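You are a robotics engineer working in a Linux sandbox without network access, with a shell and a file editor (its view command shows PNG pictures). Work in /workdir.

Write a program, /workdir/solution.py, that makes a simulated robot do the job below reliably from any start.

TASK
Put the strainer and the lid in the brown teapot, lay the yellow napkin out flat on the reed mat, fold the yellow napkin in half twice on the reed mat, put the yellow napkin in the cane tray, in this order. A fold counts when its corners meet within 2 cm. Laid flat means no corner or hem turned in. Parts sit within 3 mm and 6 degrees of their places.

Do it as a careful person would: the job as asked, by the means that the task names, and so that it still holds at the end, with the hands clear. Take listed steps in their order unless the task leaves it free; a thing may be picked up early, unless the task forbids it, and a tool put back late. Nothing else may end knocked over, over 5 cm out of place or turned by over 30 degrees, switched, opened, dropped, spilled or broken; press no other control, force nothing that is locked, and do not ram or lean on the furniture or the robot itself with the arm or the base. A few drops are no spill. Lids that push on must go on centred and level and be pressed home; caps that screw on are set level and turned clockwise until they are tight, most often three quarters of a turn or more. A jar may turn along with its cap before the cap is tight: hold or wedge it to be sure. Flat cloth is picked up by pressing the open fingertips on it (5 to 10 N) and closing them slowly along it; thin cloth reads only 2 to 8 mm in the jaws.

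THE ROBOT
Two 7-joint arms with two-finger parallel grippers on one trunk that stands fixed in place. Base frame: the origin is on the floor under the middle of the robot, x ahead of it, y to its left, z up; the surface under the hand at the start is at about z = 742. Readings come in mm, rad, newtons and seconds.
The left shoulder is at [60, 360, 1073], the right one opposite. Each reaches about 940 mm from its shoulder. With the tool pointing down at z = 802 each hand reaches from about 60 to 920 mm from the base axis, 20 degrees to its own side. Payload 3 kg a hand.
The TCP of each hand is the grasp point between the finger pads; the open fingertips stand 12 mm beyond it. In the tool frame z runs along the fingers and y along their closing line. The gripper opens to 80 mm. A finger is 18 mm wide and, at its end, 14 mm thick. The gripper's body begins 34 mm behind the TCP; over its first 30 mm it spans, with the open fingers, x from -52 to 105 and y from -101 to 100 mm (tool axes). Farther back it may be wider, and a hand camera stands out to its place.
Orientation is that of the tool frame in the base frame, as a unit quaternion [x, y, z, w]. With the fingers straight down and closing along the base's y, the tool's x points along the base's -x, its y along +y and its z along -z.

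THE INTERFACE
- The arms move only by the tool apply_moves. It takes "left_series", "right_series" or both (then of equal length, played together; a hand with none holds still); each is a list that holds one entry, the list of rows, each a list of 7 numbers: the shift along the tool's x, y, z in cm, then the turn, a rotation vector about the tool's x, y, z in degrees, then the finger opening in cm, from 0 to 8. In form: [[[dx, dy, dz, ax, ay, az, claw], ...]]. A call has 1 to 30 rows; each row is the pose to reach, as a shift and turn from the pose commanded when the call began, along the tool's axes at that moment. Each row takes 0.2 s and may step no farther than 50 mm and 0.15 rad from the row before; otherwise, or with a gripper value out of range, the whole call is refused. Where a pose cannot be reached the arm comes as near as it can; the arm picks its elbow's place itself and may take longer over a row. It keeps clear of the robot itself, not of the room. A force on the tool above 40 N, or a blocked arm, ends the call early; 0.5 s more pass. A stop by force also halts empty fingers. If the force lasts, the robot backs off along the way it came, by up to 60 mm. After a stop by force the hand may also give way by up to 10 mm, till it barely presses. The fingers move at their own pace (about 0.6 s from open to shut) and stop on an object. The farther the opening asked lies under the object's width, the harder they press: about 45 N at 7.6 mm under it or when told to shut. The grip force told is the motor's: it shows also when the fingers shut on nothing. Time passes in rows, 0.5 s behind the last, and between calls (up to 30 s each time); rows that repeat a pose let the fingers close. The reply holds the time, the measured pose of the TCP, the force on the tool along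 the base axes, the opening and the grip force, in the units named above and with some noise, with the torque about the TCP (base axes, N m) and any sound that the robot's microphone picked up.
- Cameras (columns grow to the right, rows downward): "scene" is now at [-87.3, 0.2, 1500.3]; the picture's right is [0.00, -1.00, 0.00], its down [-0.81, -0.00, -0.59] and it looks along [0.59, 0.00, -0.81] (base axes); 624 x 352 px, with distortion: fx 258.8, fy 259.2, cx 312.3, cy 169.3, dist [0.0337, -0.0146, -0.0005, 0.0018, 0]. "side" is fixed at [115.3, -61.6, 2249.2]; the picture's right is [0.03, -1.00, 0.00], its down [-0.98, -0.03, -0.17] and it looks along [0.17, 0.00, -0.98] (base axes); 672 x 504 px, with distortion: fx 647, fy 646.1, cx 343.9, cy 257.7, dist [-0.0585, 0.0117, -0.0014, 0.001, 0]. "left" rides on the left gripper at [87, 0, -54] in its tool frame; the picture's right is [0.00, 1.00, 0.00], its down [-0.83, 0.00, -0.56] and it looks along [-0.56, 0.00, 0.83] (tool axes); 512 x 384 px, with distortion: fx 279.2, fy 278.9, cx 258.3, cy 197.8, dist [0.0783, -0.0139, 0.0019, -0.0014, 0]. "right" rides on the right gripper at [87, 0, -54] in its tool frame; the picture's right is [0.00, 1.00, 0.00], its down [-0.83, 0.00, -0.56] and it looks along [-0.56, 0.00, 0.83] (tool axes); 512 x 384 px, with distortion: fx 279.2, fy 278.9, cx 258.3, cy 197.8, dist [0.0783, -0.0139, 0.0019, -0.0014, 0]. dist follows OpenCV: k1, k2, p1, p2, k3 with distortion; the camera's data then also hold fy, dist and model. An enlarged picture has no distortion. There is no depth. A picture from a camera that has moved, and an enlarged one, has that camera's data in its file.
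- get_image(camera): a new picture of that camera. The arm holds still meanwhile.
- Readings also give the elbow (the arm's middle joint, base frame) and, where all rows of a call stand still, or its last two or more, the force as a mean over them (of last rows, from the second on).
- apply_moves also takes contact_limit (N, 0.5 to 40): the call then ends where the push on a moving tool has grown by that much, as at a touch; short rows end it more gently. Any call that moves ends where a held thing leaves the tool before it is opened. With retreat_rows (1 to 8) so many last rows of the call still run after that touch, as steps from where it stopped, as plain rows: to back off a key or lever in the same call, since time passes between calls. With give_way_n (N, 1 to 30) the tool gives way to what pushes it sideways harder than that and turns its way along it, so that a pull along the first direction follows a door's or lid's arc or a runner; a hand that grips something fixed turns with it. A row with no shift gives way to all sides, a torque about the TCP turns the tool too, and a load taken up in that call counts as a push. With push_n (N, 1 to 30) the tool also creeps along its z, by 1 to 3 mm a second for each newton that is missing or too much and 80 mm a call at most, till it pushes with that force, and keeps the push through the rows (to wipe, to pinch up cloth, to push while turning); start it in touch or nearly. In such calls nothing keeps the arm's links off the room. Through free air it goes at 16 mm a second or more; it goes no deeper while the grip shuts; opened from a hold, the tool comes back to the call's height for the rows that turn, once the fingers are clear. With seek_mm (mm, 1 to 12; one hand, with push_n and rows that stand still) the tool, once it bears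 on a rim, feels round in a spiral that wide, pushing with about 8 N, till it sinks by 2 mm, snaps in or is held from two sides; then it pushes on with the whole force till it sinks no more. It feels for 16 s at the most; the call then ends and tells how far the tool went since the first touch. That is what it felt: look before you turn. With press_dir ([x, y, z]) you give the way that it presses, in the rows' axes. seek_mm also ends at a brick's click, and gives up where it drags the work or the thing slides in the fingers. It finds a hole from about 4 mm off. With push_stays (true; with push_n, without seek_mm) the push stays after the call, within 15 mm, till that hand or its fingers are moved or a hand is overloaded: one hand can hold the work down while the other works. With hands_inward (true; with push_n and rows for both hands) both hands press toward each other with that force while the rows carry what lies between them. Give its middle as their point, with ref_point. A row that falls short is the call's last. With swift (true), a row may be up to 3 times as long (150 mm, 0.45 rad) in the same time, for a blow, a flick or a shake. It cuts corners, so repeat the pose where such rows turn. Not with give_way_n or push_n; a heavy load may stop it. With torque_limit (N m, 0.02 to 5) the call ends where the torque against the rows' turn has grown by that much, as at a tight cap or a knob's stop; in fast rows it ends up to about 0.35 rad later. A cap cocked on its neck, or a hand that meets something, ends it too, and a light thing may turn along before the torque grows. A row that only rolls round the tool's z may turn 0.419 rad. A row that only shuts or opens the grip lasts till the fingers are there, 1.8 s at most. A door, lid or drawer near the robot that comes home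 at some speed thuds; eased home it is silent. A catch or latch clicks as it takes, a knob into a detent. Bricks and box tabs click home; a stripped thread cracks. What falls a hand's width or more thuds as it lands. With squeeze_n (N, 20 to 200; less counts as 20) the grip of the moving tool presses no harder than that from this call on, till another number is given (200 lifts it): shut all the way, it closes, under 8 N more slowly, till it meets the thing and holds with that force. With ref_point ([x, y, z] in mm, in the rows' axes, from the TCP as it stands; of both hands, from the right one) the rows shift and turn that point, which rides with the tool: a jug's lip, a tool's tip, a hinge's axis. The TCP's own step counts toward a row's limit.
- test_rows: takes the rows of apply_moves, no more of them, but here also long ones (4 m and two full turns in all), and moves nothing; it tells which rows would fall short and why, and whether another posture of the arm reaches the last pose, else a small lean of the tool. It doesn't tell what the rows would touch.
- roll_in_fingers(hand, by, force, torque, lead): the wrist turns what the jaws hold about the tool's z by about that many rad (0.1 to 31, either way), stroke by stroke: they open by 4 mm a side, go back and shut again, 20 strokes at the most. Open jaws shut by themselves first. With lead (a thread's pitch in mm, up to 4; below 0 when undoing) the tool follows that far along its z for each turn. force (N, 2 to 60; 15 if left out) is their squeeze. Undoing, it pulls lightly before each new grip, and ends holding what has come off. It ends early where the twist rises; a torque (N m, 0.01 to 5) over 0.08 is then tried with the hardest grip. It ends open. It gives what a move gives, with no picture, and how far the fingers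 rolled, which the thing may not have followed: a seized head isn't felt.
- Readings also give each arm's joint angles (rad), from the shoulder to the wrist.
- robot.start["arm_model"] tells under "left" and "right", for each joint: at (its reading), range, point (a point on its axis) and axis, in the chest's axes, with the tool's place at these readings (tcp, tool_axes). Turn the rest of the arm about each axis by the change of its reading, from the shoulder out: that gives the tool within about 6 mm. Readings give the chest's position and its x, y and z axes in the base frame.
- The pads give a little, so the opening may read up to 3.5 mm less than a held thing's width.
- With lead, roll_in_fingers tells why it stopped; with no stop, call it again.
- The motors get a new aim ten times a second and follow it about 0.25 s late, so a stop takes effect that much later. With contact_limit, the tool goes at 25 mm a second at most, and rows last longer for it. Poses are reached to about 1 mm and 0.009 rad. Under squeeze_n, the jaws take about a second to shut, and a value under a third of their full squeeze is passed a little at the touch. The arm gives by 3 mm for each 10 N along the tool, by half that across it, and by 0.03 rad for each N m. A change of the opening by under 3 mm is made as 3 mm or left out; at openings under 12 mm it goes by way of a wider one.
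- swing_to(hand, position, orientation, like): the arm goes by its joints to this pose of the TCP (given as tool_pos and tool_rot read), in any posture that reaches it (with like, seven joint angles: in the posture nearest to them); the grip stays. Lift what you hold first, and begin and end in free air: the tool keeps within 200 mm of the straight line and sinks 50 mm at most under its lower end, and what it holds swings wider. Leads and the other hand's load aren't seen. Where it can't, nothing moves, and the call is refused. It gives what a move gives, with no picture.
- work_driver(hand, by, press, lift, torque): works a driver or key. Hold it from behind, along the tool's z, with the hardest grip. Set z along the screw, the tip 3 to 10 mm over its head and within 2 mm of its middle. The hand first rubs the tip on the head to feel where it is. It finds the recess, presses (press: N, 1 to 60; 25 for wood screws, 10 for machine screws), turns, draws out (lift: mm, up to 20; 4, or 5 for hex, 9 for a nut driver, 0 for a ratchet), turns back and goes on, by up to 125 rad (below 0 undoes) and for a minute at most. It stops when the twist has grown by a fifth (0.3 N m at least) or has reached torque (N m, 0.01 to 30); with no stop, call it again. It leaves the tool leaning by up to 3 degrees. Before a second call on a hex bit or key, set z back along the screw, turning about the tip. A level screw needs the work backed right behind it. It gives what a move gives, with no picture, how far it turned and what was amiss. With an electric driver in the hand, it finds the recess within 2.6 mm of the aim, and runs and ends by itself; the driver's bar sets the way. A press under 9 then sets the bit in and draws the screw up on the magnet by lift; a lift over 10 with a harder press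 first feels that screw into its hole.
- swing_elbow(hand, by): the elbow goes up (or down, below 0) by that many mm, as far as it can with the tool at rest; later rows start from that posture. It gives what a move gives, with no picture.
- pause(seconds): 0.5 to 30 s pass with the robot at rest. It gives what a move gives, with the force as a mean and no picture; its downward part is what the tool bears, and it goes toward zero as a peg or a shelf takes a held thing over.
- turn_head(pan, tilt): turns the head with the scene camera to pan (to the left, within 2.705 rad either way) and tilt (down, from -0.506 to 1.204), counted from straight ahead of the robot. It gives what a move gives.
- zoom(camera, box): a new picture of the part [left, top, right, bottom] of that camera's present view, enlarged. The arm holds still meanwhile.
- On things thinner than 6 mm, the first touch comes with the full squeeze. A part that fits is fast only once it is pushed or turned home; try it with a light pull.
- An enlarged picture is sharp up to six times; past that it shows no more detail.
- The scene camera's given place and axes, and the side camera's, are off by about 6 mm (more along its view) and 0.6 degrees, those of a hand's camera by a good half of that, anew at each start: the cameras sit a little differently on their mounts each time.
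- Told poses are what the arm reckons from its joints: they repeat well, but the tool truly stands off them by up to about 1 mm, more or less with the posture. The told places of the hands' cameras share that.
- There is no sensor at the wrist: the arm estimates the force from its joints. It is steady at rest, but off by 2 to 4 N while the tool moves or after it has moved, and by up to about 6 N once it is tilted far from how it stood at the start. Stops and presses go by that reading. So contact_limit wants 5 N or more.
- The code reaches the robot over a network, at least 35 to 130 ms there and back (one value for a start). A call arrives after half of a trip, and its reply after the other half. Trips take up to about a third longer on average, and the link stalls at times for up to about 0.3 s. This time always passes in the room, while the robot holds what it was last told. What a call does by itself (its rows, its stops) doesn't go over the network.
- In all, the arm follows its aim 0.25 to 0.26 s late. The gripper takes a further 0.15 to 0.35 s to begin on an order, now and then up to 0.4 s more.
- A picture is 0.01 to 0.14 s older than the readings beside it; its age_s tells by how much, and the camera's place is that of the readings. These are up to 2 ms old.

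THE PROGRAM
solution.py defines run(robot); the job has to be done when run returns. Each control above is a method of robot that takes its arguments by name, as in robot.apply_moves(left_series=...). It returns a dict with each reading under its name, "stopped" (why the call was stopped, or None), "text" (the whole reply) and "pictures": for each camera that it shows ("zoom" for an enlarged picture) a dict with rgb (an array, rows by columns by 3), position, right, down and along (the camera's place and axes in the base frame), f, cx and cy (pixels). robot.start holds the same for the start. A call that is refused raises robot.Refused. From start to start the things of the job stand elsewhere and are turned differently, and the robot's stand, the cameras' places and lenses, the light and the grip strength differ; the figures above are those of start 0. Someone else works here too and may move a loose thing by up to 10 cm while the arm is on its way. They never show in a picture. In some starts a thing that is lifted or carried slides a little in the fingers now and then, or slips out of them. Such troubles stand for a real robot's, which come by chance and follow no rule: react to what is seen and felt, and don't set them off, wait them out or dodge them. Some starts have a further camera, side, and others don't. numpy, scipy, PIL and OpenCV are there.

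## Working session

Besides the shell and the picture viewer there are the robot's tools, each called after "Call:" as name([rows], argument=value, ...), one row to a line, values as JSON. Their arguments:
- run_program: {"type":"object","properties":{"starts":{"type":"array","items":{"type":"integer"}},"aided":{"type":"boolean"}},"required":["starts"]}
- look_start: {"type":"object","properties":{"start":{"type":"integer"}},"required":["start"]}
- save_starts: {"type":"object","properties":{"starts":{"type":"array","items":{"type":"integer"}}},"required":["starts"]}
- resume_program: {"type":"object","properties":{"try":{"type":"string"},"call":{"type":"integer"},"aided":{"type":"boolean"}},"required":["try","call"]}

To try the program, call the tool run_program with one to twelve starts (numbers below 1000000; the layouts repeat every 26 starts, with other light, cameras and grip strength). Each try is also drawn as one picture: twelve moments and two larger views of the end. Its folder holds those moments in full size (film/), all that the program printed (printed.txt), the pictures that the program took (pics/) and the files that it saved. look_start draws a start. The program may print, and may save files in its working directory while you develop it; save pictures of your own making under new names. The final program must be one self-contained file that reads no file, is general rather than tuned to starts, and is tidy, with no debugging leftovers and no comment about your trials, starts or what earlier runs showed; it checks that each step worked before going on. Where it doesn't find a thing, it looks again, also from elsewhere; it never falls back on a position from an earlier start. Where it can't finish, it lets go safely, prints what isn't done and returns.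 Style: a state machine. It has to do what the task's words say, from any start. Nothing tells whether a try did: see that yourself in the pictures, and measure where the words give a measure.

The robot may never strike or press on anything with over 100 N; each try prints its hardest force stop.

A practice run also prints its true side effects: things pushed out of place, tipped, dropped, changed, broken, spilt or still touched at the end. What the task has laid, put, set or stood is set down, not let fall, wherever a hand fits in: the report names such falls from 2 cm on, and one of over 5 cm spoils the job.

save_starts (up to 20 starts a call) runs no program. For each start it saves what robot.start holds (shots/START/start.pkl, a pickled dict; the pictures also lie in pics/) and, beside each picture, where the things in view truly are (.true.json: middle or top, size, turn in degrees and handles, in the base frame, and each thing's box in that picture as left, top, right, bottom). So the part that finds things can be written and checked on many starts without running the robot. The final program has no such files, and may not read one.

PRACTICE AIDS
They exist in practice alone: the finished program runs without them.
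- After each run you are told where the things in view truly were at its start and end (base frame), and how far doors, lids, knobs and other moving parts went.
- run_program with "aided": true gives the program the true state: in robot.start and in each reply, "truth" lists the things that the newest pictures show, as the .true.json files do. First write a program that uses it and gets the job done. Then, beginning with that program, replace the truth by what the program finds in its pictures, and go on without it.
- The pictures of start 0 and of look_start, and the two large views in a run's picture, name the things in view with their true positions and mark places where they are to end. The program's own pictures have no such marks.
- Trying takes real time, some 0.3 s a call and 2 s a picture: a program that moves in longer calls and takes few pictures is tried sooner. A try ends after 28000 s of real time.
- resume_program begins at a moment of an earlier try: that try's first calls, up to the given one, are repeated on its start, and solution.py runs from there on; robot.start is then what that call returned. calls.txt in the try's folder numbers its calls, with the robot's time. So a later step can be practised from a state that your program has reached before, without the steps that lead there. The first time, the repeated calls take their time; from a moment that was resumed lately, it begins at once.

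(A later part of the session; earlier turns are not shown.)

```bash
cd /workdir; ls; wc -l dev/*.py; grep -n "PATIENCE\|STRIP_GAP\|PACKET_GAP\|STOWED_GAP" dev/*.py
```

```text
__pycache__
dev
dev_bak_0800
dev_bak_0940
dev_bak_1015
dev_bak_1100
dev_bak_1230
dev_bak_u1
dev_old
pics
runs
shots
solution.py
start0
tools
    77 dev/base0.py
    14 dev/d_draw.py
   182 dev/d_job.py
    36 dev/d_log.py
    21 dev/d_resume.py
   114 dev/d_trace.py
    24 dev/e1.py
    21 dev/e2.py
    99 dev/e3.py
    23 dev/e4.py
   120 dev/e5.py
   205 dev/e6.py
   420 dev/p_cloth.py
   314 dev/p_core.py
   171 dev/p_eyes.py
   281 dev/p_fold.py
     4 dev/p_head.py
    68 dev/p_job.py
   227 dev/p_outline.py
   115 dev/p_shapes.py
   175 dev/p_teapot.py
    51 dev/t1.py
    21 dev/x1.py
    26 dev/x2.py
    24 dev/x3.py
    24 dev/x4.py
    33 dev/x5.py
     1 dev/x_again.py
    31 dev/x_arc.py
   122 dev/x_exp.py
    25 dev/x_film.py
    31 dev/x_lab.py
   117 dev/x_lab2.py
    73 dev/x_lab3.py
     1 dev/x_until.py
     2 dev/x_var.py
  3293 total
dev/p_fold.py:24:STRIP_GAP, PACKET_GAP, STOWED_GAP = 17.0, 20.0, 18.5
dev/p_fold.py:213:        return gap < limit or gap < limit + 8 and self.arms.reading["t"] > self.PATIENCE - 170
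dev/p_fold.py:220:            if not self.may_pass(self.corner_gap(), STRIP_GAP):
dev/p_fold.py:224:        if not self.may_pass(self.gap, PACKET_GAP):
dev/p_fold.py:277:        if not (self.may_pass(gap, STOWED_GAP) and self.table.in_tray(self.napkin.edge, 3).all()):
dev/p_job.py:10:    PATIENCE = 1550.0  # seconds; folds that are under way by then are finished
dev/p_job.py:29:        if self.tries[what] > limit or self.arms.reading["t"] > self.PATIENCE + 150 * bool(self.creases):
dev/p_job.py:62:        if not left and self.gap > PACKET_GAP:
dev/p_job.py:63:            left = (f"bring the napkin's corners within {PACKET_GAP:.0f} mm",)
```

```bash
cd /workdir; cat dev/p_fold.py
```

```text
# ---------------------------------------------------------------- folding and stowing the napkin

# The way of the held edge over the first and the second crease: how far along and how high, in lengths of the flap.
ARCS = (((0.3, 0.45), (0.65, 0.8), (1.0, 1.0), (1.35, 0.78), (1.65, 0.5), (1.88, 0.2)),
        ((0.3, 0.45), (0.65, 0.8), (1.0, 1.0), (1.4, 0.88), (1.72, 0.6), (1.92, 0.26)))
# A fold is made with the hands (the one farther from the robot first) this far in from the sides and tilted by this
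# much. Only upright fingers get under two loose layers, so the hand at the first crease makes room.
INSETS = ((14.0, 14.0), (14.0, 10.0))
TILTS = ((0.0, 0.0), (0.0, MOST_TILT))
PAST = (5.0, 4.0)         # mm that the edge is taken past the far end, since the flap draws back
# An edge of one, two or four layers is scooped with the outer finger dipped by this many degrees and the fingertips
# aimed this far under the mat's top. This bite of it is taken, while the inner finger creeps inward by this much,
# and it is let go at this height.
Style = namedtuple("Style", "dip firm bite creep height")
STYLES = (Style(0.5, 3.0, 28.0, 0.0, 4.0), Style(0.7, 3.0, 38.0, 0.0, 6.0), Style(1.5, 5.0, 40.0, 10.0, 9.0))
ROLLED_UP = 6.5           # loose corners that read thicker in the jaws may slip out
BEARING = 18.0            # newtons that a scooping hand may press with; more jams its fingers
# An edge of the napkin: where the hands meet it, the way out from it, and the hands that meet loose corners.
Edge = namedtuple("Edge", "pair outward loose", defaults=((),))
Fold = namedtuple("Fold", "near over far")
# How far apart the corners may look after the first fold, after the second and in the tray.
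STRIP_GAP, PACKET_GAP, STOWED_GAP = 17.0, 20.0, 18.5
# What the second crease leaves of a side's length, as it is laid and after the packet was carried by it.
HALVES, STOWED_HALVES = 279.0, 263.0
# The packet is towed over the rim with its end trailing: how far from its goal the fingers are, how high and how fast.
TOW = ((165, 88, 20), (75, 87, 18), (42, 56, 15), (15, 28, 15), (0, 9, 8))


def corners_of(middle, angle, length, width):
    """A rectangle whose long side has this heading: near right, far right, far left and near left."""
    forward = along((angle + 90) % 180 - 90)
    return middle + np.array([[-1, -1], [1, -1], [1, 1], [-1, 1]]) @ np.array([length * forward, width * across(forward)]) / 2


class EdgeWork(ClothWork):
    """Taking up an edge with all its layers, and laying it down."""

    @property
    def style(self):
        """The style for the layers that there are: deeper after a miss, and with less cloth after corners rolled up."""
        style, misses = STYLES[len(self.creases)], min(self.setbacks["missed"], 2)
        return style._replace(dip=style.dip + 0.4 * misses, firm=style.firm + 0.7 * misses,
                              bite=style.bite + 3 * misses - 5 * (self.setbacks["rolled up"] % 2))

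    def edge_stops(self, edge, dip, steps):
        """A step tells how far inside the edge the inner finger stands, the opening, the height and the pace."""
        pair = edge.pair._replace(dip=-dip * np.sign(edge.outward @ along(edge.pair.angle - 90)))
        return [self.pair_stop(moved(pair, (claw / 2 - inside) * edge.outward), above, claw, step) for inside, claw, above, step in steps]

    def approach_edge(self, edge):
        return self.pair_approach(moved(edge.pair, (4 - self.style.bite / 2) * edge.outward), self.style.bite + 8)

    def take_edge(self, edge, hands):
        """The inner finger pins the edge while the outer one scoops it up. If a layer is missed, the edge is put back."""
        arms, (dip, firm, bite, creep, _) = self.arms, self.style
        closing = self.edge_stops(edge, dip, [(bite + creep * shut, (bite + 8) * (1 - shut), -firm, 3)
                                              for shut in (*np.linspace(0, 1, 12), 1)])
        rising = self.edge_stops(edge, dip, [(bite + creep, 0, 5, 3), (bite + max(creep, 8), 0, 22, 8)])
        if not arms.move(self.joined(self.approach_edge(edge)[hands != HANDS:] + closing[:1], hands), rest=1):
            self.setbacks["blocked"] += 1
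            return False
        if not self.scoop(self.joined(closing, hands)):
            self.setbacks["jammed"] += 1
            arms.move({hand: [To(claw=bite + 8), To()] for hand in hands})
            return False
        missed = any(self.layer_left(edge, hand) for hand in edge.loose)
        if not missed:
            self.lift(self.joined(rising, hands), rest=1)
            missed = any(arms.opening(hand) < 0.8 for hand in hands)
        if missed or self.setbacks["rolled up"] < 2 and any(arms.opening(hand) > ROLLED_UP for hand in edge.loose):
            self.lay_edge(edge, hands)
            self.put_down(hands)
            self.setbacks["missed" if missed else "rolled up"] += 1
            return False
        return True

    def scoop(self, ways):
        """Closes the fingers along these ways, raised where a hand presses too hard. False if they jam."""
        most = BEARING * 0.75 ** min(self.setbacks["jammed"], 3)
        eased = {hand: UP * np.clip((self.arms.force(hand)[2] - most) / 4, 0, 3) for hand in ways}
        ways = {hand: [stop._replace(position=stop.position + eased[hand]) for stop in way] for hand, way in ways.items()}
        if self.arms.move(ways, lead=True):
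            return True
        return "force" not in (self.arms.reading["stopped"] or "") and self.arms.move({hand: way[-2:] for hand, way in ways.items()})

    def layer_left(self, edge, hand):
        """True if cloth still lies where the outer finger of this hand has swept over the edge."""
        view, sideways = self.eyes.view(hand), along(edge.pair.angle)
        probes = [at(edge.pair.middle + (SIDE[hand] * edge.pair.span / 2 + aside) * sideways - inside * edge.outward, MAT_Z + 1)
                  for inside in np.linspace(3, self.style.bite - 23, 3) for aside in (-4, 0, 4)]
        columns, rows = np.clip(view.pixels(probes), 0, view.size - 1).astype(int).T
        return np.sum(tint(view.rgb[rows, columns])[:, 1] > 0.45) > 2

    def laying_stops(self, edge):
        """The stops for letting go with the inner finger at rest, and for stroking the edge flat while that finger pins it."""
        bite, height = self.style.bite, self.style.height
        opening = [(bite, claw, height, 5) for claw in (0, 8, 16, 24, 24)]
        back = [(bite, 24, 50, 14), (66, 4, 50, 35), (66, 4, 12, 14), (66, 4, height - 7, 3)]
        stroke = [(66, claw, height - 7, 9) for claw in np.linspace(4, 74, 14)] + [(66, 74, 45, 12)]
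        return self.edge_stops(edge, -2.2, opening + back), self.edge_stops(edge, -2.2, stroke)

    def lay_edge(self, edge, hands):
        for stops in self.laying_stops(edge):
            self.arms.move(self.joined(stops, hands), lead=True)


class FoldStates(EdgeWork):
    """Each fold takes the near end by its two corners and lays it on the far end."""

    def plan_fold(self, quad, tilt=0.0):
        """The fold of this quad, whose corners are near right, far right, far left and near left."""
        folds, (dip, _, bite, _, height) = len(self.creases), self.style
        insets = np.add(INSETS[folds], (0, 3 * min(self.setbacks["missed"], 2)))
        insets, tilts = np.array([insets, np.maximum(TILTS[folds], tilt)])[:, ::1 if quad[3, 0] > quad[0, 0] else -1]
        near, far = (Pair((left + right + unit(left - right) * np.diff(insets)) / 2, heading(left - right),
                          dist(left, right) - insets.sum(), tilts, dip) for left, right in (quad[[3, 0]], quad[[2, 1]]))
        forward = unit(far.middle - near.middle)
        far = Pair(far.middle + PAST[folds] * forward, far.angle, near.span, np.maximum(tilts, 4 * folds), 2.2)
        first, last = moved(near, bite * forward), moved(far, -bite * forward)
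        flap = dist(first.middle, last.middle) / 2
        over = [self.pair_stop(blend(first, last, way / 2), rise * flap, step=22) for way, rise in ARCS[folds]]
        loose = [h for h in HANDS if not folds or SIDE[h] * along(near.angle) @ self.creases[0] <= 0]
        return Fold(Edge(near, -forward, loose), over + [self.pair_stop(last, height + 6, step=10)], Edge(far, forward))

    def awkwardness(self, plan):
        """How near the ends of the fold come to the limits of the arms or to the teapot."""
        cost = 0.0
        for stop in (self.approach_edge(plan.near)[-1], *self.laying_stops(plan.far)[1][-2:]):
            for hand, (position, rotation, *_) in stop.items():
                spare = self.arms.spare(hand, position, rotation)
                cost += max(40 - spare, 0) + 0.4 * max(spare - 290, 0) + 500 * abs(rotation[2, 1])
                cost += 5 * max(165 - dist(position[:2], self.table.pot), 0)
        return cost / 3

    def places_on_mat(self, half):
        """Middles at which a thing that reaches this far along x and y lies well within the mat."""
        room = np.minimum(MAT_HALF - 10 - np.asarray(half), 70)
        return [self.table.mat + room * (x, y) for x in (-1, 0, 1) for y in (-0.3, 0.4, 1)]

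    def can_fold(self, plan):
        return self.possible(self.joined(self.approach_edge(plan.near) + plan.over + self.laying_stops(plan.far)[1][-2:]))

    def fold(self, quad):
        self.count("folding the napkin", 50)
        tilts = np.arange(0, 7, 3) + 5 * min(self.setbacks["blocked"], 2) * len(self.creases)
        plan = next(filter(self.can_fold, (self.plan_fold(quad, tilt) for tilt in tilts)), None)
        if plan is None:
            return self.turn_strip if self.creases else self.draw_near
        if self.take_edge(plan.near, HANDS):
            if self.carry_over(plan.over):
                self.lay_edge(plan.far, HANDS)
                self.napkin_at = (quad.sum(0) + 2 * quad[1:3].sum(0)) / 8
                self.creases.append(plan.near.outward)
                del self.setbacks["missed"], self.setbacks["rolled up"]
            else:
                self.setbacks["blocked"] += 1
            self.put_down(HANDS)
        return self.check_fold if self.creases else self.spread

    def carry_over(self, stops):
        return self.arms.move(self.joined(stops), rest=1)

    def fold_once(self):
        return self.fold(self.quad)

    def draw_near(self):
        middle, angle = self.quad.mean(0), self.crosswise()
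        if not self.slide(middle - 60 * along(angle - 90), angle, self.work_place(58) - middle, 90 - angle):
            return self.lay_again
        return self.spread

    def strip_places(self, middle):
        """How the strip may lie for the second fold, as (heading, middle, fold), the handiest first."""
        options = []
        for goal in (33, 147):
            corners = corners_of(np.zeros(2), goal, NAPKIN, NAPKIN / 2)
            options += [(goal, place, self.plan_fold(place + corners)) for place in self.places_on_mat(corners.max(0))]
        return sorted(options, key=lambda o: self.awkwardness(o[2]) + 0.05 * dist(o[1], middle))

    def turn_strip(self):
        """Slides the strip round until it points away, as far as the arms need to work side by side at its ends."""
        self.count("turning the napkin", 25)
        middle, _, long = self.napkin.box()
        angle = heading(long) % 180
        for goal, place, plan in self.strip_places(middle):
            if self.can_fold(plan) and self.slide(middle, angle, place - middle, goal - angle):
                self.creases[0] = along(heading(self.creases[0]) + goal - angle)
                return self.check_fold
        return self.start_over

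    def fold_again(self):
        return self.fold(self.napkin.lengthwise())

    def corner_gap(self, halves=HALVES):
        """How far apart the corners look; endless unless the outline is the rectangle that the folds so far should leave."""
        napkin = self.napkin
        _, short, long = napkin.box()
        size, sides = np.linalg.norm([short, long], axis=1), [napkin.side_toward(crease) for crease in self.creases]
        gap = np.inf
        if np.abs(size - 8 - (NAPKIN / 2, NAPKIN / len(sides))).max() < 19 and napkin.fill() > 0.85:
            quad = napkin.lengthwise()
            if len(sides) == 2 and np.linalg.norm(sides[0]) < NAPKIN / 2 + 17:
                gap = napkin.gap(*sides, 9, halves)
            if len(sides) == 1 and max(dist(*quad[[0, 3]]), dist(*quad[1:3])) < NAPKIN / 2 + 10:
                gap = max(napkin.gap(sides[0], sign * long, 4) for sign in (1, -1))
        print(f"The corners look {gap:.0f} mm apart." if gap < np.inf else "The napkin does not lie folded.")
        return gap

    def may_pass(self, gap, limit):
        """A fold that looks a little worse than the limit is kept once there is no time left to make it afresh."""
        return gap < limit or gap < limit + 8 and self.arms.reading["t"] > self.PATIENCE - 170

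    def check_fold(self):
        self.napkin = self.see_napkin()
        if len(self.creases) == 1:
            short = unit(self.napkin.box()[1])
            self.creases = [short * np.sign(short @ self.creases[0])]
            if not self.may_pass(self.corner_gap(), STRIP_GAP):
                return self.start_over
            return self.fold_again if abs(short[1]) > 0.7 else self.turn_strip
        self.gap = self.corner_gap()
        if not self.may_pass(self.gap, PACKET_GAP):
            return self.start_over
        self.done("fold the napkin in half twice")
        self.table.find_tray()
        return self.stow

    def start_over(self):
        """Hangs the napkin by its top layer near the open corner, which undoes the folds."""
        self.count("folding the napkin afresh", 12)
        self.undo("lay the napkin out flat")
        sides = [self.napkin.side_toward(way) for way in (*self.creases, across(self.creases[0]))[:2]]
        corner = self.napkin.nearest(self.napkin.box()[0] - sum(sides) / 2)
        self.held, self.stalls, self.widest, self.misses, self.creases = [], 0, 0.0, 0, []
        del self.setbacks["missed"], self.setbacks["rolled up"]
        for what in ("spreading the napkin", "smoothing the napkin", "drawing the napkin taut"):
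            del self.tries[what]
        self.drag_by_top(corner, *sides)
        return self.spread

    def stow(self):
        """Takes the packet by its last crease and tows it, its open end trailing, over the rim into the tray."""
        self.count("stowing the napkin", 15)
        arms, table, hand = self.arms, self.table, "right"
        outward, course = unit(self.napkin.side_toward(self.creases[1])), along(table.tray_yaw - 90)
        spot = self.napkin.nearest(self.napkin.box()[0] + NAPKIN / 4 * outward)
        place = table.tray - 50 * along(table.tray_yaw)
        end, swing = place + 40 * course, wrap(heading(course) - heading(outward))
        yaw = min((heading(outward) + 90, heading(outward) - 90),
                  key=lambda y: max(abs(arms.roll(hand, spot, y)), abs(arms.roll(hand, end, y + swing))))
        edge = Edge(Pair(spot, yaw, 0.0, 0.0), outward)
        arms.travel({hand: self.approach_edge(edge)[0][hand]._replace(position=at(spot, SAFE_HEIGHT)),
                     other(hand): self.eyes.parked(other(hand), spot)})
        if not self.take_edge(edge, [hand]):
            return self.check_fold
        knots = np.array([arms.aim[hand][0][:2], spot + 10 * outward + 30 * course, end - 280 * course, end - 220 * course])
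        way = []
        for share in np.linspace(0, 1, 9)[1:]:
            point = np.array([1, 3, 3, 1]) * share ** np.arange(4) * (1 - share) ** np.arange(3, -1, -1) @ knots
            way.append(self.stop(hand, point, tool(yaw + swing * min(1.4 * share, 1)), 40 + 30 * share, 0, 20))
        way += [self.stop(hand, end - back * course, tool(yaw + swing), above, 0, step) for back, above, step in TOW]
        arrived = arms.move({hand: way})
        self.creases = [along(heading(crease) + yaw_of(arms.aim[hand][1]) - yaw) for crease in self.creases]
        if not arrived:
            self.put_down([hand])
            return self.check_fold
        arms.move({hand: [To(), To(arms.shifted(hand, at(12 * course, 0)), claw=24.0, step=4), To(),
                          To(arms.shifted(hand, at(12 * course, 30)), step=10)]})
        self.napkin_at = place
        return self.check_stowed

    def check_stowed(self):
        self.napkin = self.see_napkin()
        gap = self.corner_gap(STOWED_HALVES)
        if not (self.may_pass(gap, STOWED_GAP) and self.table.in_tray(self.napkin.edge, 3).all()):
            return self.start_over
        self.gap = max(self.gap, gap)
        self.done("put the napkin in the tray")
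        return None
```

```bash
cd /workdir; cat dev/p_cloth.py; cat dev/p_job.py
```

```text
# ---------------------------------------------------------------- laying the napkin out

CLOTH = 1.5               # mm that one layer stands over the surface
MOST_TILT = 24.0          # beyond it the gripper's body would meet the table
PINCH = 44.0              # opening from which the fingers gather one layer
# Where and how a hand stands on the cloth; out points to the corner that it gathers, if any.
Grip = namedtuple("Grip", "spot yaw tilt claw out", defaults=(PINCH, np.zeros(2)))
# An end of a stretch of edge to hang the napkin by: a "corner", a "tip" or a point of a "hem".
End = namedtuple("End", "point kind")
# The two hands in a line through the middle, this far apart, with the fingers tilted toward each other
# (alike, or left and right); dip lowers the nearer finger of each.
Pair = namedtuple("Pair", "middle angle span tilt dip", defaults=(0.0,))


def moved(pair, by):
    return pair._replace(middle=pair.middle + by)


def blend(first, second, share):
    return Pair(*(a + share * (b - a) for a, b in zip(first, second)))


class ClothWork:
    """What the hands do with cloth."""

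    def see_napkin(self):
        for place in self.table.places(self.napkin_at):
            for _ in range(3):
                hand = self.eyes.go_over(at(place, MAT_Z))
                napkin = self.table.napkin_in(self.eyes.close_up(hand, at(place, MAT_Z), 250), place, 280)
                if not napkin.found:
                    break
                place = self.napkin_at = napkin.middle
                if napkin.whole:
                    return napkin
        raise Stuck("the napkin was not found")

    def work_place(self, room=42):
        """The part of the mat that both hands reach best, no farther than room from its middle."""
        return np.clip([560.0, 0.0], self.table.mat - (room, 0), self.table.mat + room)

    def tilt_to_reach(self, hand, spot, yaw, wanted=0):
        tilts = sorted(range(-40, 21, 2), key=lambda tilt: abs(tilt - wanted))
        return max(tilts, key=lambda tilt: min(self.arms.spare(hand, at(spot, 755), tool(yaw, tilt)), 0))

    def touch(self, grip, above=0.0):
        """The TCP with the fingertips that far above one layer of cloth."""
        return at(grip.spot, self.table.floor(grip.spot) + CLOTH + fingertip_drop(tool(grip.yaw, grip.tilt), 0) + above)

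    def approach(self, grips):
        """The ways from free air down to just above the cloth."""
        gap = grips["left"].spot - grips["right"].spot if len(grips) == 2 else np.zeros(2)
        apart = at(unit(gap), 0) * np.clip(340 - np.linalg.norm(gap), 0, 200) / 2
        ways = {}
        for hand, grip in grips.items():
            rotation, high = tool(grip.yaw, grip.tilt), self.touch(grip, 135) + SIDE[hand] * apart
            ways[hand] = [To(high, self.arms.leaned(hand, high, rotation), grip.claw),
                          To(self.touch(grip, 28), rotation), To(self.touch(grip, 4), step=12)]
        return ways

    def possible(self, ways):
        """True if the ways have room and the arms can go them."""
        return all(self.table.has_room(p, r) for poses in self.arms.trace(ways).values() for p, r, _ in poses) \
            and self.arms.clear(ways)

    def press(self, grips):
        """Presses the fingertips lightly on the cloth and tells at what heights they bear."""
        self.arms.move({h: [To(self.touch(grip, -2), step=3)] for h, grip in grips.items()})
        return {h: self.arms.pose(h)[0][2] for h in grips}

    def lift(self, ways, **options):
        """Slack cloth can feel as if it had left the fingers, so a stopped first lift is taken up again."""
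        return self.arms.move(ways, **options) or self.arms.move(ways, **options)

    def pinch(self, grips):
        """Gathers the top layer at the grips and lifts it a little. True if every hand has cloth."""
        arms = self.arms
        if not arms.move(self.approach(grips)):
            return False
        z = {h: bearing - 1.1 * arms.softness(h, grips[h].spot) - 1.5 * min(self.misses, 2) for h, bearing in self.press(grips).items()}
        arms.move({h: [To(at(g.spot, z[h]), claw=0.0), To(at(g.spot - g.out * g.claw / 2, z[h]), step=12)] for h, g in grips.items()})
        arms.move({h: [To()] for h in grips})
        self.lift({h: [To(at(arms.aim[h][0], z[h] + 40), step=14)] for h in grips})
        self.misses = 0 if all(arms.opening(h) > 0.8 for h in grips) else self.misses + 1
        return not self.misses

    def put_down(self, hands):
        """Lowers whatever cloth the hands have and lets it go."""
        arms = self.arms
        hands = [h for h in hands if arms.claw[h] == 0]
        if hands:
            spots = {h: arms.aim[h][0][:2] for h in hands}
            arms.move({h: [To(at(p, self.table.floor(p) + 26 + 14 * self.table.in_tray(p, 30)), step=35)] for h, p in spots.items()})
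            arms.move({h: [To(claw=PINCH), To()] for h in hands})
            self.napkin_at = np.mean(list(spots.values()), 0)

    def stop(self, hand, spot, rotation, above, claw, step):
        """A stop with the fingertips that far above what the cloth lies on."""
        z = self.table.floor(spot) + above
        rotation = self.arms.leaned(hand, at(spot, z + FINGERTIP), rotation, 8)
        return To(at(spot - FINGERTIP * rotation[:2, 2], z + fingertip_drop(rotation, claw)), rotation, float(claw), step)

    def pair_stop(self, pair, above, claw=0.0, step=35.0):
        stops = {}
        for hand, least in zip(HANDS, np.broadcast_to(pair.tilt, 2)):
            spot, yaw = pair.middle + SIDE[hand] * along(pair.angle) * pair.span / 2, pair.angle + 90 + 90 * SIDE[hand]
            tilt = max(np.arange(least, MOST_TILT + 1, 2), key=lambda t: min(self.arms.spare(hand, at(spot, 755), tool(yaw, t)), -8))
            stops[hand] = self.stop(hand, spot, turn(at(along(pair.angle), 0), -pair.dip) @ tool(yaw, tilt), above, claw, step)
        return stops

    def pair_approach(self, pair, claw):
        """The stops from free air down to just above the cloth."""
        return [self.pair_stop(pair._replace(span=340), 125, claw, 45), self.pair_stop(pair, 80, claw, 45),
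                self.pair_stop(pair, 32, claw), self.pair_stop(pair, 6, claw, 14)]

    def pressing(self, pair, depth, step):
        """The stop with both hands pressed this deep into the cloth, and deeper where an arm is soft."""
        return {hand: stop._replace(position=stop.position - depth * self.arms.softness(hand, stop.position) * UP)
                for hand, stop in self.pair_stop(pair, CLOTH, 14.0, step).items()}

    @staticmethod
    def joined(stops, hands=HANDS):
        return {hand: [stop[hand] for stop in stops] for hand in hands}

    def slide_ways(self, middle, angle, by, turn_by, step):
        """The ways to slide the napkin under both hands, pressed on it about that middle; None if there are none."""
        depth = 1.9 + 0.8 * min(self.setbacks["slid over"], 3)
        for span, tilt in ((215, 0), (175, 8), (135, 14)):
            pair = Pair(middle + along(angle) * (215 - span) / 2 * (turn_by == 0), angle, span, tilt)
            end = pair._replace(middle=pair.middle + by, angle=angle + turn_by)
            pairs = [blend(pair, end, share) for share in np.linspace(0, 1, 3 + int(abs(turn_by) / 15))]
            stops = self.pair_approach(pair, 14.0) + [self.pressing(pair, depth, 3)]
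            stops += [self.pressing(p, depth, step) for p in pairs[1:]] + [self.pair_stop(pairs[-1], 30, 14.0, 15)]
            if self.possible(self.joined(stops)):
                return self.joined(stops)
        return None

    def slide(self, middle, angle, by, turn_by=0.0, step=14.0):
        """Shifts and turns the napkin; if the same slide has just been made in vain, the hands press harder from now on."""
        order = np.r_[middle, by, 2 * turn_by]
        if dist(order, self.last_slide) < 0.4 * np.linalg.norm(order[2:]):
            self.setbacks["slid over"] += 1
        ways = self.slide_ways(middle, angle, by, turn_by, step)
        if ways is None or not self.arms.move(ways):
            return False
        self.napkin_at, self.last_slide = self.napkin_at + by, order
        return True


class SpreadStates(ClothWork):
    """The napkin is hung by one point or by a stretch of its edge and drawn out onto the mat."""

    def spread(self):
        self.undo("lay the napkin out flat")
        self.napkin = self.see_napkin()
        return self.smooth if self.napkin.area > 0.84 * NAPKIN ** 2 else self.choose_hanging

    def choose_hanging(self):
        self.count("spreading the napkin", 30)
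        napkin = self.napkin
        self.cures[:] = 0
        self.stalls = 0 if napkin.area > self.widest + 2500 else self.stalls + 1
        self.widest = max(self.widest, napkin.area)
        if napkin.area < 0.56 * NAPKIN ** 2 and napkin.fill() > 0.865 - 0.03 * self.stalls:
            return self.peel
        if self.held and self.stalls < 3 or napkin.area > 0.45 * NAPKIN ** 2 and self.stalls == 0:
            for _, first, second in sorted(self.stretches(napkin), key=lambda found: -found[0])[:7]:
                for grips, ways, ends in self.lay_plans(napkin, first, second):
                    if self.possible({h: way + ways[h] for h, way in self.approach(grips).items()}):
                        self.plan = grips, ways, ends
                        return self.lay
        self.stalls, self.widest = 0, 0.0
        return self.drag

    def drag(self):
        """Hangs the napkin by one corner, so that further corners show."""
        napkin, depth = self.napkin, 28 + 12 * min(self.misses, 3)
        corners = [c for c in napkin.corners if c.checked > 0.04 and not self.was_held(c.tip)]
        tips = sorted(napkin.edge[napkin.tips()], key=lambda p: -dist(p, napkin.middle) + self.chance.normal(0, 12))
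        spots = [(c.tip, c.inward) for c in sorted(corners, key=lambda c: -c.checked)] + [(p, napkin.inward(p)) for p in tips]
        if not any(self.drag_by(tip + depth * inward, inward) for tip, inward in spots):
            raise Stuck("the napkin lies where no hand can take it")
        return self.spread

    def peel(self):
        """Layers that lie squarely on each other come along together when they are taken near their edges."""
        self.stalls, self.widest = 0, 0.0
        middle, *sides = self.napkin.box()
        for corner in sorted(self.napkin.corners, key=lambda c: 0.03 * self.was_held(c.tip) - c.checked + self.chance.normal(0, 0.01)):
            if self.drag_by_top(corner.tip, *(side * np.sign(side @ (middle - corner.tip)) for side in sides)):
                return self.spread
        return self.drag

    def drag_by_top(self, corner, first, second):
        """Hangs the napkin by its top layer, well inside the corner from which these sides lead."""
        return self.drag_by(corner + 62 * unit(first) + 38 * unit(second), second)

    def drag_by(self, spot, inward):
        """Lifts the napkin by this spot and draws it out across the mat. False if the hand has no room there."""
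        arms, table = self.arms, self.table
        left, right = (arms.spare(h, at(spot, 755), tool(0)) for h in HANDS)
        hand = HANDS[int(spot[1] < -310 or left < min(right, 10))]
        start = np.array([min(self.work_place()[0], 600), max(table.mat[1] - 150, -230 if hand == "left" else -500)])
        path = [at(start + (0, y), z) for y, z in ((0, 1140), (110, 1070), (260, 900), (370, 790), (430, 761))]
        options = []
        for last in (0, 180):
            yaw = heading(inward) + 90 + last
            grip = Grip(spot, yaw, self.tilt_to_reach(hand, spot, yaw))
            roll = max(abs(arms.roll(hand, p, y)) for p, y in ((spot, yaw), (path[0], last), (path[-1], last)))
            if roll < 155 and table.has_room(self.touch(grip), tool(yaw, grip.tilt)):
                options.append((roll, last, grip))
        if not options:
            return False
        _, last, grip = min(options)
        aside = self.eyes.parked(other(hand), max((spot, path[0], path[-1]), key=lambda p: -SIDE[hand] * p[1]))
        arms.travel({hand: self.approach({hand: grip})[hand][0], other(hand): aside})
        way = [To(p, arms.leaned(hand, p, tool(y))) for p, y in zip([at(spot, 980)] + path, [grip.yaw] + 5 * [last])]
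        laid = self.pinch({hand: grip}) and arms.move({hand: way[:2]}, rest=2) and arms.move({hand: way[2:]})
        self.put_down([hand])
        if laid:
            self.napkin_at, self.held = start + (0, 240), [start + (0, 440)]
        return True

    def was_held(self, point):
        return any(dist(point, held) < 60 for held in self.held)

    def stretches(self, napkin):
        """Stretches of edge to hang the napkin by, with the cloth to their left, as (merit, end, end)."""
        edge, count, hems = napkin.edge, len(napkin.edge), napkin.hems()
        corners = [c for c in napkin.corners if c.checked > 0.045]
        ends = [End(c.tip, "corner") for c in corners]
        ends += [End(p, "tip") for p in edge[napkin.tips()] if all(dist(p, c.tip) > 30 for c in corners)]
        pairs = [(a, b) for a in ends for b in ends if 185 < dist(a.point, b.point) < 335]
        for corner in corners:
            for leg, order in zip(corner.legs, (1, -1)):
                if len(leg) > 140:
                    pairs.append((End(corner.tip, "corner"), End(leg[np.clip(len(leg) - 30, 130, 235)], "hem"))[::order])
        for a, b in pairs:
            length, off = dist(a.point, b.point), (edge - a.point) @ across(unit(b.point - a.point))
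            i, j = (np.linalg.norm(edge - end.point, axis=1).argmin() for end in (a, b))
            between = (i + np.arange((j - i) % count)) % count
            if off[between].min() < -28 or off.max() < 70 or len(between) > 1.5 * length:
                continue
            held = sum(self.was_held(end.point) for end in (a, b))
            merit = 170 * hems[between].mean() + sum({"corner": 55, "hem": 35, "tip": 0}[end.kind] for end in (a, b))
            merit += -0.45 * abs(length - 285) + off.min().clip(-60) + 0.1 * off.max() + (0, 10, -200)[held]
            yield merit + self.chance.normal(0, 1 + 18 * self.stalls), a, b

    def lay_plans(self, napkin, first, second):
        """The ways to take this stretch with both hands and lay it, the handiest first."""
        direction = unit(second.point - first.point)
        inward, spots = across(direction), []
        for end, toward in ((first, direction), (second, -direction)):
            spots.append((end.point + {"corner": 21 * (toward + inward), "hem": 16 * inward,
                                       "tip": 24 * napkin.inward(end.point)}[end.kind], end.kind, -unit(toward + inward)))
        options = []
        for left, right in (spots, spots[::-1]):
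            angle = 90 + wrap(heading(left[0] - right[0]) - 90)
            far = np.sign(inward @ along(angle - 90))
            for wanted in (0, 14) if dist(left[0], right[0]) > 200 else (14, 20):
                grips = {}
                for hand, (spot, kind, out) in zip(HANDS, (left, right)):
                    yaw = angle - 90 - SIDE[hand] * (90 + 45 * far * (kind != "hem"))
                    grips[hand] = Grip(spot, yaw, self.tilt_to_reach(hand, spot, yaw, wanted), PINCH, out * (kind == "corner"))
                if abs(angle - 90) < 112:
                    options.append((abs(angle - 90) + wanted, grips, far, wanted))
        for _, grips, far, wanted in sorted(options, key=lambda option: option[0]):
            yield (grips, *self.lay_ways(grips, far, wanted))

    def lay_ways(self, grips, far, tilt):
        """From the grips up to the hang and down onto the mat; far tells on which side the cloth trails."""
        left, right = (grips[h].spot - grips[h].out * PINCH / 2 for h in HANDS)
        angle, span, place = 90 + wrap(heading(left - right) - 90), dist(left, right), self.work_place()
        depth = 35.0 if any(g.out.any() for g in grips.values()) else 18.0
        hang, x_end = MAT_Z + NAPKIN - depth, place[0] - far * (NAPKIN / 2 - depth)
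        x_start = np.clip(place[0] + 220 * far, 310, 810)
        turns = np.linspace([*(left + right) / 2, MAT_Z + 160, angle], [x_start, place[1], MAT_Z + 345, 90], 5)
        stops = [(v[:3], v[3], 49.0) for v in turns] + [(np.array([x, place[1], z]), 90, step) for x, z, step in (
            (x_start, hang + 22, 20), (x_start - 90 * far, hang - 40, 38), (x_end + 110 * far, MAT_Z + 90, 38),
            (x_end + 40 * far, MAT_Z + 30, 38))]
        ways, ends = {}, {}
        for hand, grip in grips.items():
            yaw, spot = grip.yaw - angle + 90, np.array([x_end, place[1] + SIDE[hand] * span / 2])
            ends[hand] = end = Grip(spot, yaw, self.tilt_to_reach(hand, spot, yaw, tilt), PINCH, turn(UP, 90 - angle)[:2, :2] @ grip.out)
            points = [(middle + SIDE[hand] * at(along(a), 0) * span / 2, a, step) for middle, a, step in stops]
            ways[hand] = [To(p, self.arms.leaned(hand, p, tool(a - 90 + yaw, tilt)), step=step) for p, a, step in points]
            ways[hand].append(To(self.touch(end, 3), tool(yaw, end.tilt), step=15))
        return ways, ends

    def lay(self):
        arms, (grips, ways, ends) = self.arms, self.plan
        self.held = [grip.spot for grip in grips.values()]
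        if not (self.pinch(grips) and arms.move(ways)):
            self.put_down(HANDS)
            return self.spread
        z = self.press(ends)
        arms.move({h: [To(at(g.spot, z[h] - (0.8 if g.out.any() else -3)), claw=PINCH + 8),
                       To(at(g.spot + g.out * (PINCH / 2 + 4), z[h] - (0.8 if g.out.any() else -3)), step=9)] for h, g in ends.items()})
        self.napkin_at, self.held = self.work_place(), [g.spot + 30 * g.out for g in ends.values()]
        return self.spread

    def smooth(self):
        """Works on the worst corner or hem until the napkin lies flat, square and well within the mat."""
        self.count("smoothing the napkin", 80)
        flaws, tries = self.napkin.flaws(), self.tries["smoothing the napkin"]
        leeway = np.minimum(1.5 * self.cures + tries / 6, 1.5 + max(tries / 25, tries / 3 - 5) + np.arange(8) % 2)
        excess = np.array([flaw.size for flaw in flaws]) - leeway
        self.quad, self.worst = np.array([flaw.point for flaw in flaws[::2]]), int(excess.argmax())
        self.flaw = flaws[self.worst]
        astray = not self.table.on_mat(self.quad, min(tries / 3 - 2, 6)).all() or dist(self.quad.mean(0), self.work_place()) > 70
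        slack = self.slackest()[0] - 1.5 * self.tries["drawing the napkin taut"]
        if excess.max() > 80 or tries % 13 == 0 and max(excess.max(), slack) > 3:
            return self.lay_again
        if slack > 18 and not astray:
            return self.tauten if self.tries["drawing the napkin taut"] < 2 else self.lay_again
        if excess.max() > 0:
            cures = (self.iron, self.comb) if self.flaw.size < 5 + 4 * (self.worst % 2) else (self.comb, self.iron)
            cures *= 1 if self.flaw.size > 18 else 2
            cure = cures[self.cures[self.worst]] if self.cures[self.worst] < len(cures) else self.lay_again
            return self.centre if astray and cure == self.iron else cure
        if astray:
            return self.centre
        if slack > 0:
            return self.tauten
        self.done("lay the napkin out flat")
        return self.fold_once

    def slackest(self):
        """By how many mm the side or diagonal that is most amiss is too short, and the corners at its ends."""
        quad = self.quad
        sides = [(NAPKIN - 6 - dist(quad[k], quad[k - 1]), [k, k - 1]) for k in range(4)]
        diagonals = [((dist(*quad[1 - k::2]) - dist(*quad[k::2])) / 2 - 3, [k + 2, k]) for k in range(2)]
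        return max(sides + diagonals)

    def tauten(self):
        """Draws those two corners apart, a little too far, since the cloth springs back."""
        self.count("drawing the napkin taut", 20)
        slack, ends = self.slackest()
        spots = [corner + 40 * unit(self.quad.mean(0) - corner) for corner in self.quad[ends]]
        for left, right in sorted((spots, spots[::-1]), key=lambda hands: hands[1][1] - hands[0][1]):
            pair = Pair((left + right) / 2, 90 + wrap(heading(left - right) - 90), dist(left, right), 0)
            wide = pair._replace(span=pair.span + slack + 13)
            ways = self.joined(self.pair_approach(pair, 14.0) + [self.pressing(p, 2.5, 3) for p in (pair, wide)]
                               + [self.pair_stop(wide, 30, 14.0, 10)])
            if self.possible(ways):
                self.arms.move(ways)
                break
        return self.spread

    def lay_again(self):
        """Has the napkin hung by the corners that lie well."""
        self.held, self.stalls, self.widest = [self.flaw.point] * 2, 0, 0.0
        del self.tries["drawing the napkin taut"]
        return self.choose_hanging

    def crosswise(self):
        """The heading of the line from the napkin's right side to its left."""
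        return heading(self.quad[2:].sum(0) - self.quad[:2].sum(0))

    def centre(self):
        """Draws the napkin by its leading end to where it is worked on."""
        middle, angle = self.quad.mean(0), self.crosswise()
        by, forward = self.work_place() - middle, along(angle - 90)
        lead = 85 * forward * (unit(by) @ forward)
        drawn = abs(90 - angle) > 10 and self.slide(middle + lead, angle, by + turn(UP, 90 - angle)[:2, :2] @ lead - lead, 90 - angle) \
            or self.slide(middle + lead, angle, by) or self.slide(middle, 90.0, by)
        return self.spread if drawn else self.lay_again

    def comb(self):
        """Slides the flawed end past the mat's edge, to be drawn back over it, which opens what is tucked under."""
        flaw, middle, angle = self.flaw, self.quad.mean(0), self.crosswise()
        sign = np.sign(flaw.outward[0])
        edge = self.table.mat[0] + sign * (MAT_HALF + 36 + 2 * np.clip(flaw.size, 0, 34))
        by = np.array([edge - flaw.point[0], self.work_place()[1] - middle[1]])
        if abs(flaw.outward[0]) < 0.4 or not self.slide(middle + 25 * sign * along(angle - 90), angle, by, step=25):
            return self.turn_round
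        self.quad = self.quad + by
        self.cures[self.worst] += 1
        self.arms.travel({h: To(self.arms.raised(h, SAFE_HEIGHT)) for h in HANDS})
        return self.centre

    def turn_round(self):
        """Turns the napkin a quarter, so that the flaw comes to the near end."""
        middle, quarter = self.quad.mean(0), int(np.sign(self.flaw.outward[1]))
        by = 90 * quarter + 90 - self.crosswise()
        if self.flaw.outward[0] > -0.4 and any(
                self.slide(middle, angle - by / 2, self.work_place() - middle, by) for angle in (90, 105, 75)):
            self.cures = np.roll(self.cures, 2 * quarter)
        else:
            self.cures[self.worst] += 1
        return self.spread

    def iron_plans(self, start, end):
        """Which hand may stroke from start to end and where the other may hold, the straightest pull first."""
        angle, inward = heading(end - start), heading(self.napkin.middle - start - 60 * unit(end - start))
        for swing, (distance, flip) in product((0, 40, -40, 65, -65), ((180, 180), (225, 180), (225, 0))):
            anchor, yaw = start + distance * along(inward + swing), angle + swing
            if self.napkin.depth(anchor) > 12:
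                hand = HANDS[int(start[1] < anchor[1])]
                tilt = min(self.tilt_to_reach(hand, spot, yaw + flip) for spot in (start, end))
                yield hand, {hand: Grip(start, yaw + flip, tilt, 0.0),
                             other(hand): Grip(anchor, yaw, self.tilt_to_reach(other(hand), anchor, yaw))}

    def iron(self):
        """One hand holds the napkin down while the other strokes the flaw outward."""
        arms, (point, direction, _) = self.arms, self.flaw
        start, end = point - direction * min(2 * dist(point, self.napkin.nearest(point)) + 55, 130), point + 18 * direction
        for hand, grips in self.iron_plans(start, end):
            ways, holder = self.approach(grips), other(hand)
            if self.possible({hand: ways[hand] + [To(self.touch(grips[hand]._replace(spot=end)))], holder: ways[holder]}):
                if arms.move(ways):
                    z = self.press(grips)[hand] + (1.1 if self.cures[self.worst] < 2 else 0.3)
                    hold = self.touch(grips[holder], -3 - 1.5 * arms.softness(holder, grips[holder].spot))
                    arms.move({holder: [To(hold)],
                               hand: [To(at(start, z + 1)), To(at(start, z)), To(at(end, z), step=14), To(at(end, z + 25), claw=14.0)]})
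                self.cures[self.worst] += 1
                return self.spread
        return self.turn_round


# ---------------------------------------------------------------- the job

class Job(TeapotStates, SpreadStates, FoldStates):
    """Each state is a method that does one step and returns the next state, or None at the end."""

    STEPS = ("put the strainer in the teapot", "put the lid on the teapot", "lay the napkin out flat",
             "fold the napkin in half twice", "put the napkin in the tray")
    PATIENCE = 1550.0  # seconds; folds that are under way by then are finished

    def __init__(self, robot):
        self.arms = Arms(robot)
        self.eyes = Eyes(self.arms)
        self.table = Table(self.arms, self.eyes)
        self.chance = np.random.default_rng(0)
        self.tries, self.steps_done = Counter(), 0
        self.part, self.spot, self.foot, self.hand, self.clutter = STRAINER, None, None, None, {}
        self.napkin, self.napkin_at, self.plan = None, None, None
        self.held, self.stalls, self.widest, self.misses = [], 0, 0.0, 0
        self.quad, self.flaw, self.worst, self.cures = None, None, 0, np.zeros(8, int)
        self.setbacks = Counter()  # what has gone wrong in sliding the napkin and in taking up an edge
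        self.last_slide = np.zeros(5)
        self.creases = []  # for each fold made, the way from the napkin's middle to the crease
        self.gap = 0.0  # between the corners of the folded napkin

    def count(self, what, limit):
        self.tries[what] += 1
        if self.tries[what] > limit or self.arms.reading["t"] > self.PATIENCE + 150 * bool(self.creases):
            raise Stuck(f"{what} did not work")

    def done(self, step):
        self.steps_done = self.STEPS.index(step) + 1

    def undo(self, step):
        self.steps_done = self.STEPS.index(step)

    def survey(self):
        self.table.find_mat()
        self.table.find_tray()
        return self.find_part

    def withdraw(self):
        """Sets down what a hand may still have and takes both hands away."""
        for hand in HANDS:
            if self.arms.claw[hand] == 0:
                if self.arms.opening(hand) > 0.8:
                    self.arms.move({hand: [To(at(self.arms.aim[hand][0], MAT_Z + 20), step=5)]}, contact_limit=5)
                self.arms.move({hand: [To(claw=80.0), To()]})
        self.arms.travel({hand: self.eyes.parked(hand, (0, 0)) for hand in HANDS})

    def work(self):
        state = self.survey
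        try:
            while state:
                print(f"{self.arms.reading['t']:.0f} s: {state.__name__.replace('_', ' ')}")
                state = state()
        except (Stuck, self.arms.robot.Refused) as trouble:
            print(f"Stopped: {trouble}.")
        self.withdraw()
        left = self.STEPS[self.steps_done:]
        if not left and self.gap > PACKET_GAP:
            left = (f"bring the napkin's corners within {PACKET_GAP:.0f} mm",)
        print("Not done: " + "; ".join(left) + "." if left else "All steps are done.")


def run(robot):
    Job(robot).work()
```

```bash
cd /workdir; ls runs | tail -14; ls runs/086_start1040 | head -20; ls -t tools | head -20; cat tools/smoke.py | head -60; grep -h -i "napkin" runs/086_start1040/*.txt | grep -v "^[0-9]* s" | tail -5 | cut -c1-900
```

```text
085_start257
085_start259
086_start1040
086_start1042
086_start1044
086_start1045
086_start1048
086_start1050
086_start1054
086_start1056
086_start1060
086_start1061
086_start1063
086_start1065
calls.txt
film
film.png
pics
printed.txt
solution.py
fake.py
pk5.py
pk4.py
pk3.py
f5.py
pk2.py
pk.py
presses.py
cures.py
fills.py
f4.py
unf.py
trials.py
f3.py
f2.py
smoke.py
strip.py
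spread.py
probe.py
lifts.py
# runs each cloth state once against a fake robot on saved looks, to catch crashes
import sys; sys.path.insert(0,'/workdir/tools')
from common import *
import os,time,traceback
from fake import Fake
ns={}; os.makedirs('/tmp/fk_start0',exist_ok=True); os.chdir('/tmp/fk_start0'); open('log.txt','w')
exec(compile(open('/workdir/solution.py').read(),'solution.py','exec'),ns); Plan,Outline=ns['Plan'],ns['Outline']
for f in sum((sorted(glob.glob(f'/workdir/runs/{a}*napkin.pkl')) for a in sys.argv[2:]),[]):
    d=ld(ns,f); st=int(re.findall(r'start(\d+)',f)[0])%26; j=ns['Job'](ns['Spy'](Fake(st,[f]))); ns['JOB'][0]=j; t=j.table
    t.mat,t.tray,t.pot,t.tray_yaw=d['mat'],d['tray'],d['pot'],d['tray_yaw']; t.find_tray=lambda:None
    j.napkin=o=t.napkin_in(d['v'],d['c'],280); j.see_napkin=lambda:o; j.napkin_at=o.middle; j.quad=o.lengthwise(); out=[]; ns['TRUTH'].update(d['truth']); Cn=np.array(d['truth']['yellow napkin']['own_corners'])[:,:2]; m,s_,l_=o.box(); U=ns['unit']
    cr=[] if o.area>6e4 else [U(x)*np.sign(x@(m-np.median(Cn,0))) for x in ([s_] if o.area>3.3e4 else sorted([s_,l_],key=lambda x:abs(U(x)[0])))]
    for n in sys.argv[1].split(','):
        j.creases=list(cr)
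        try: r=getattr(j,n)(); out.append(f'{n}>{r and r.__name__}')
        except ns['Stuck'] as e: out.append(f'{n}:{e}')
    print(f[14:],d['truth']['yellow napkin']['lies_open'],*out)
The napkin does not lie folded.
```

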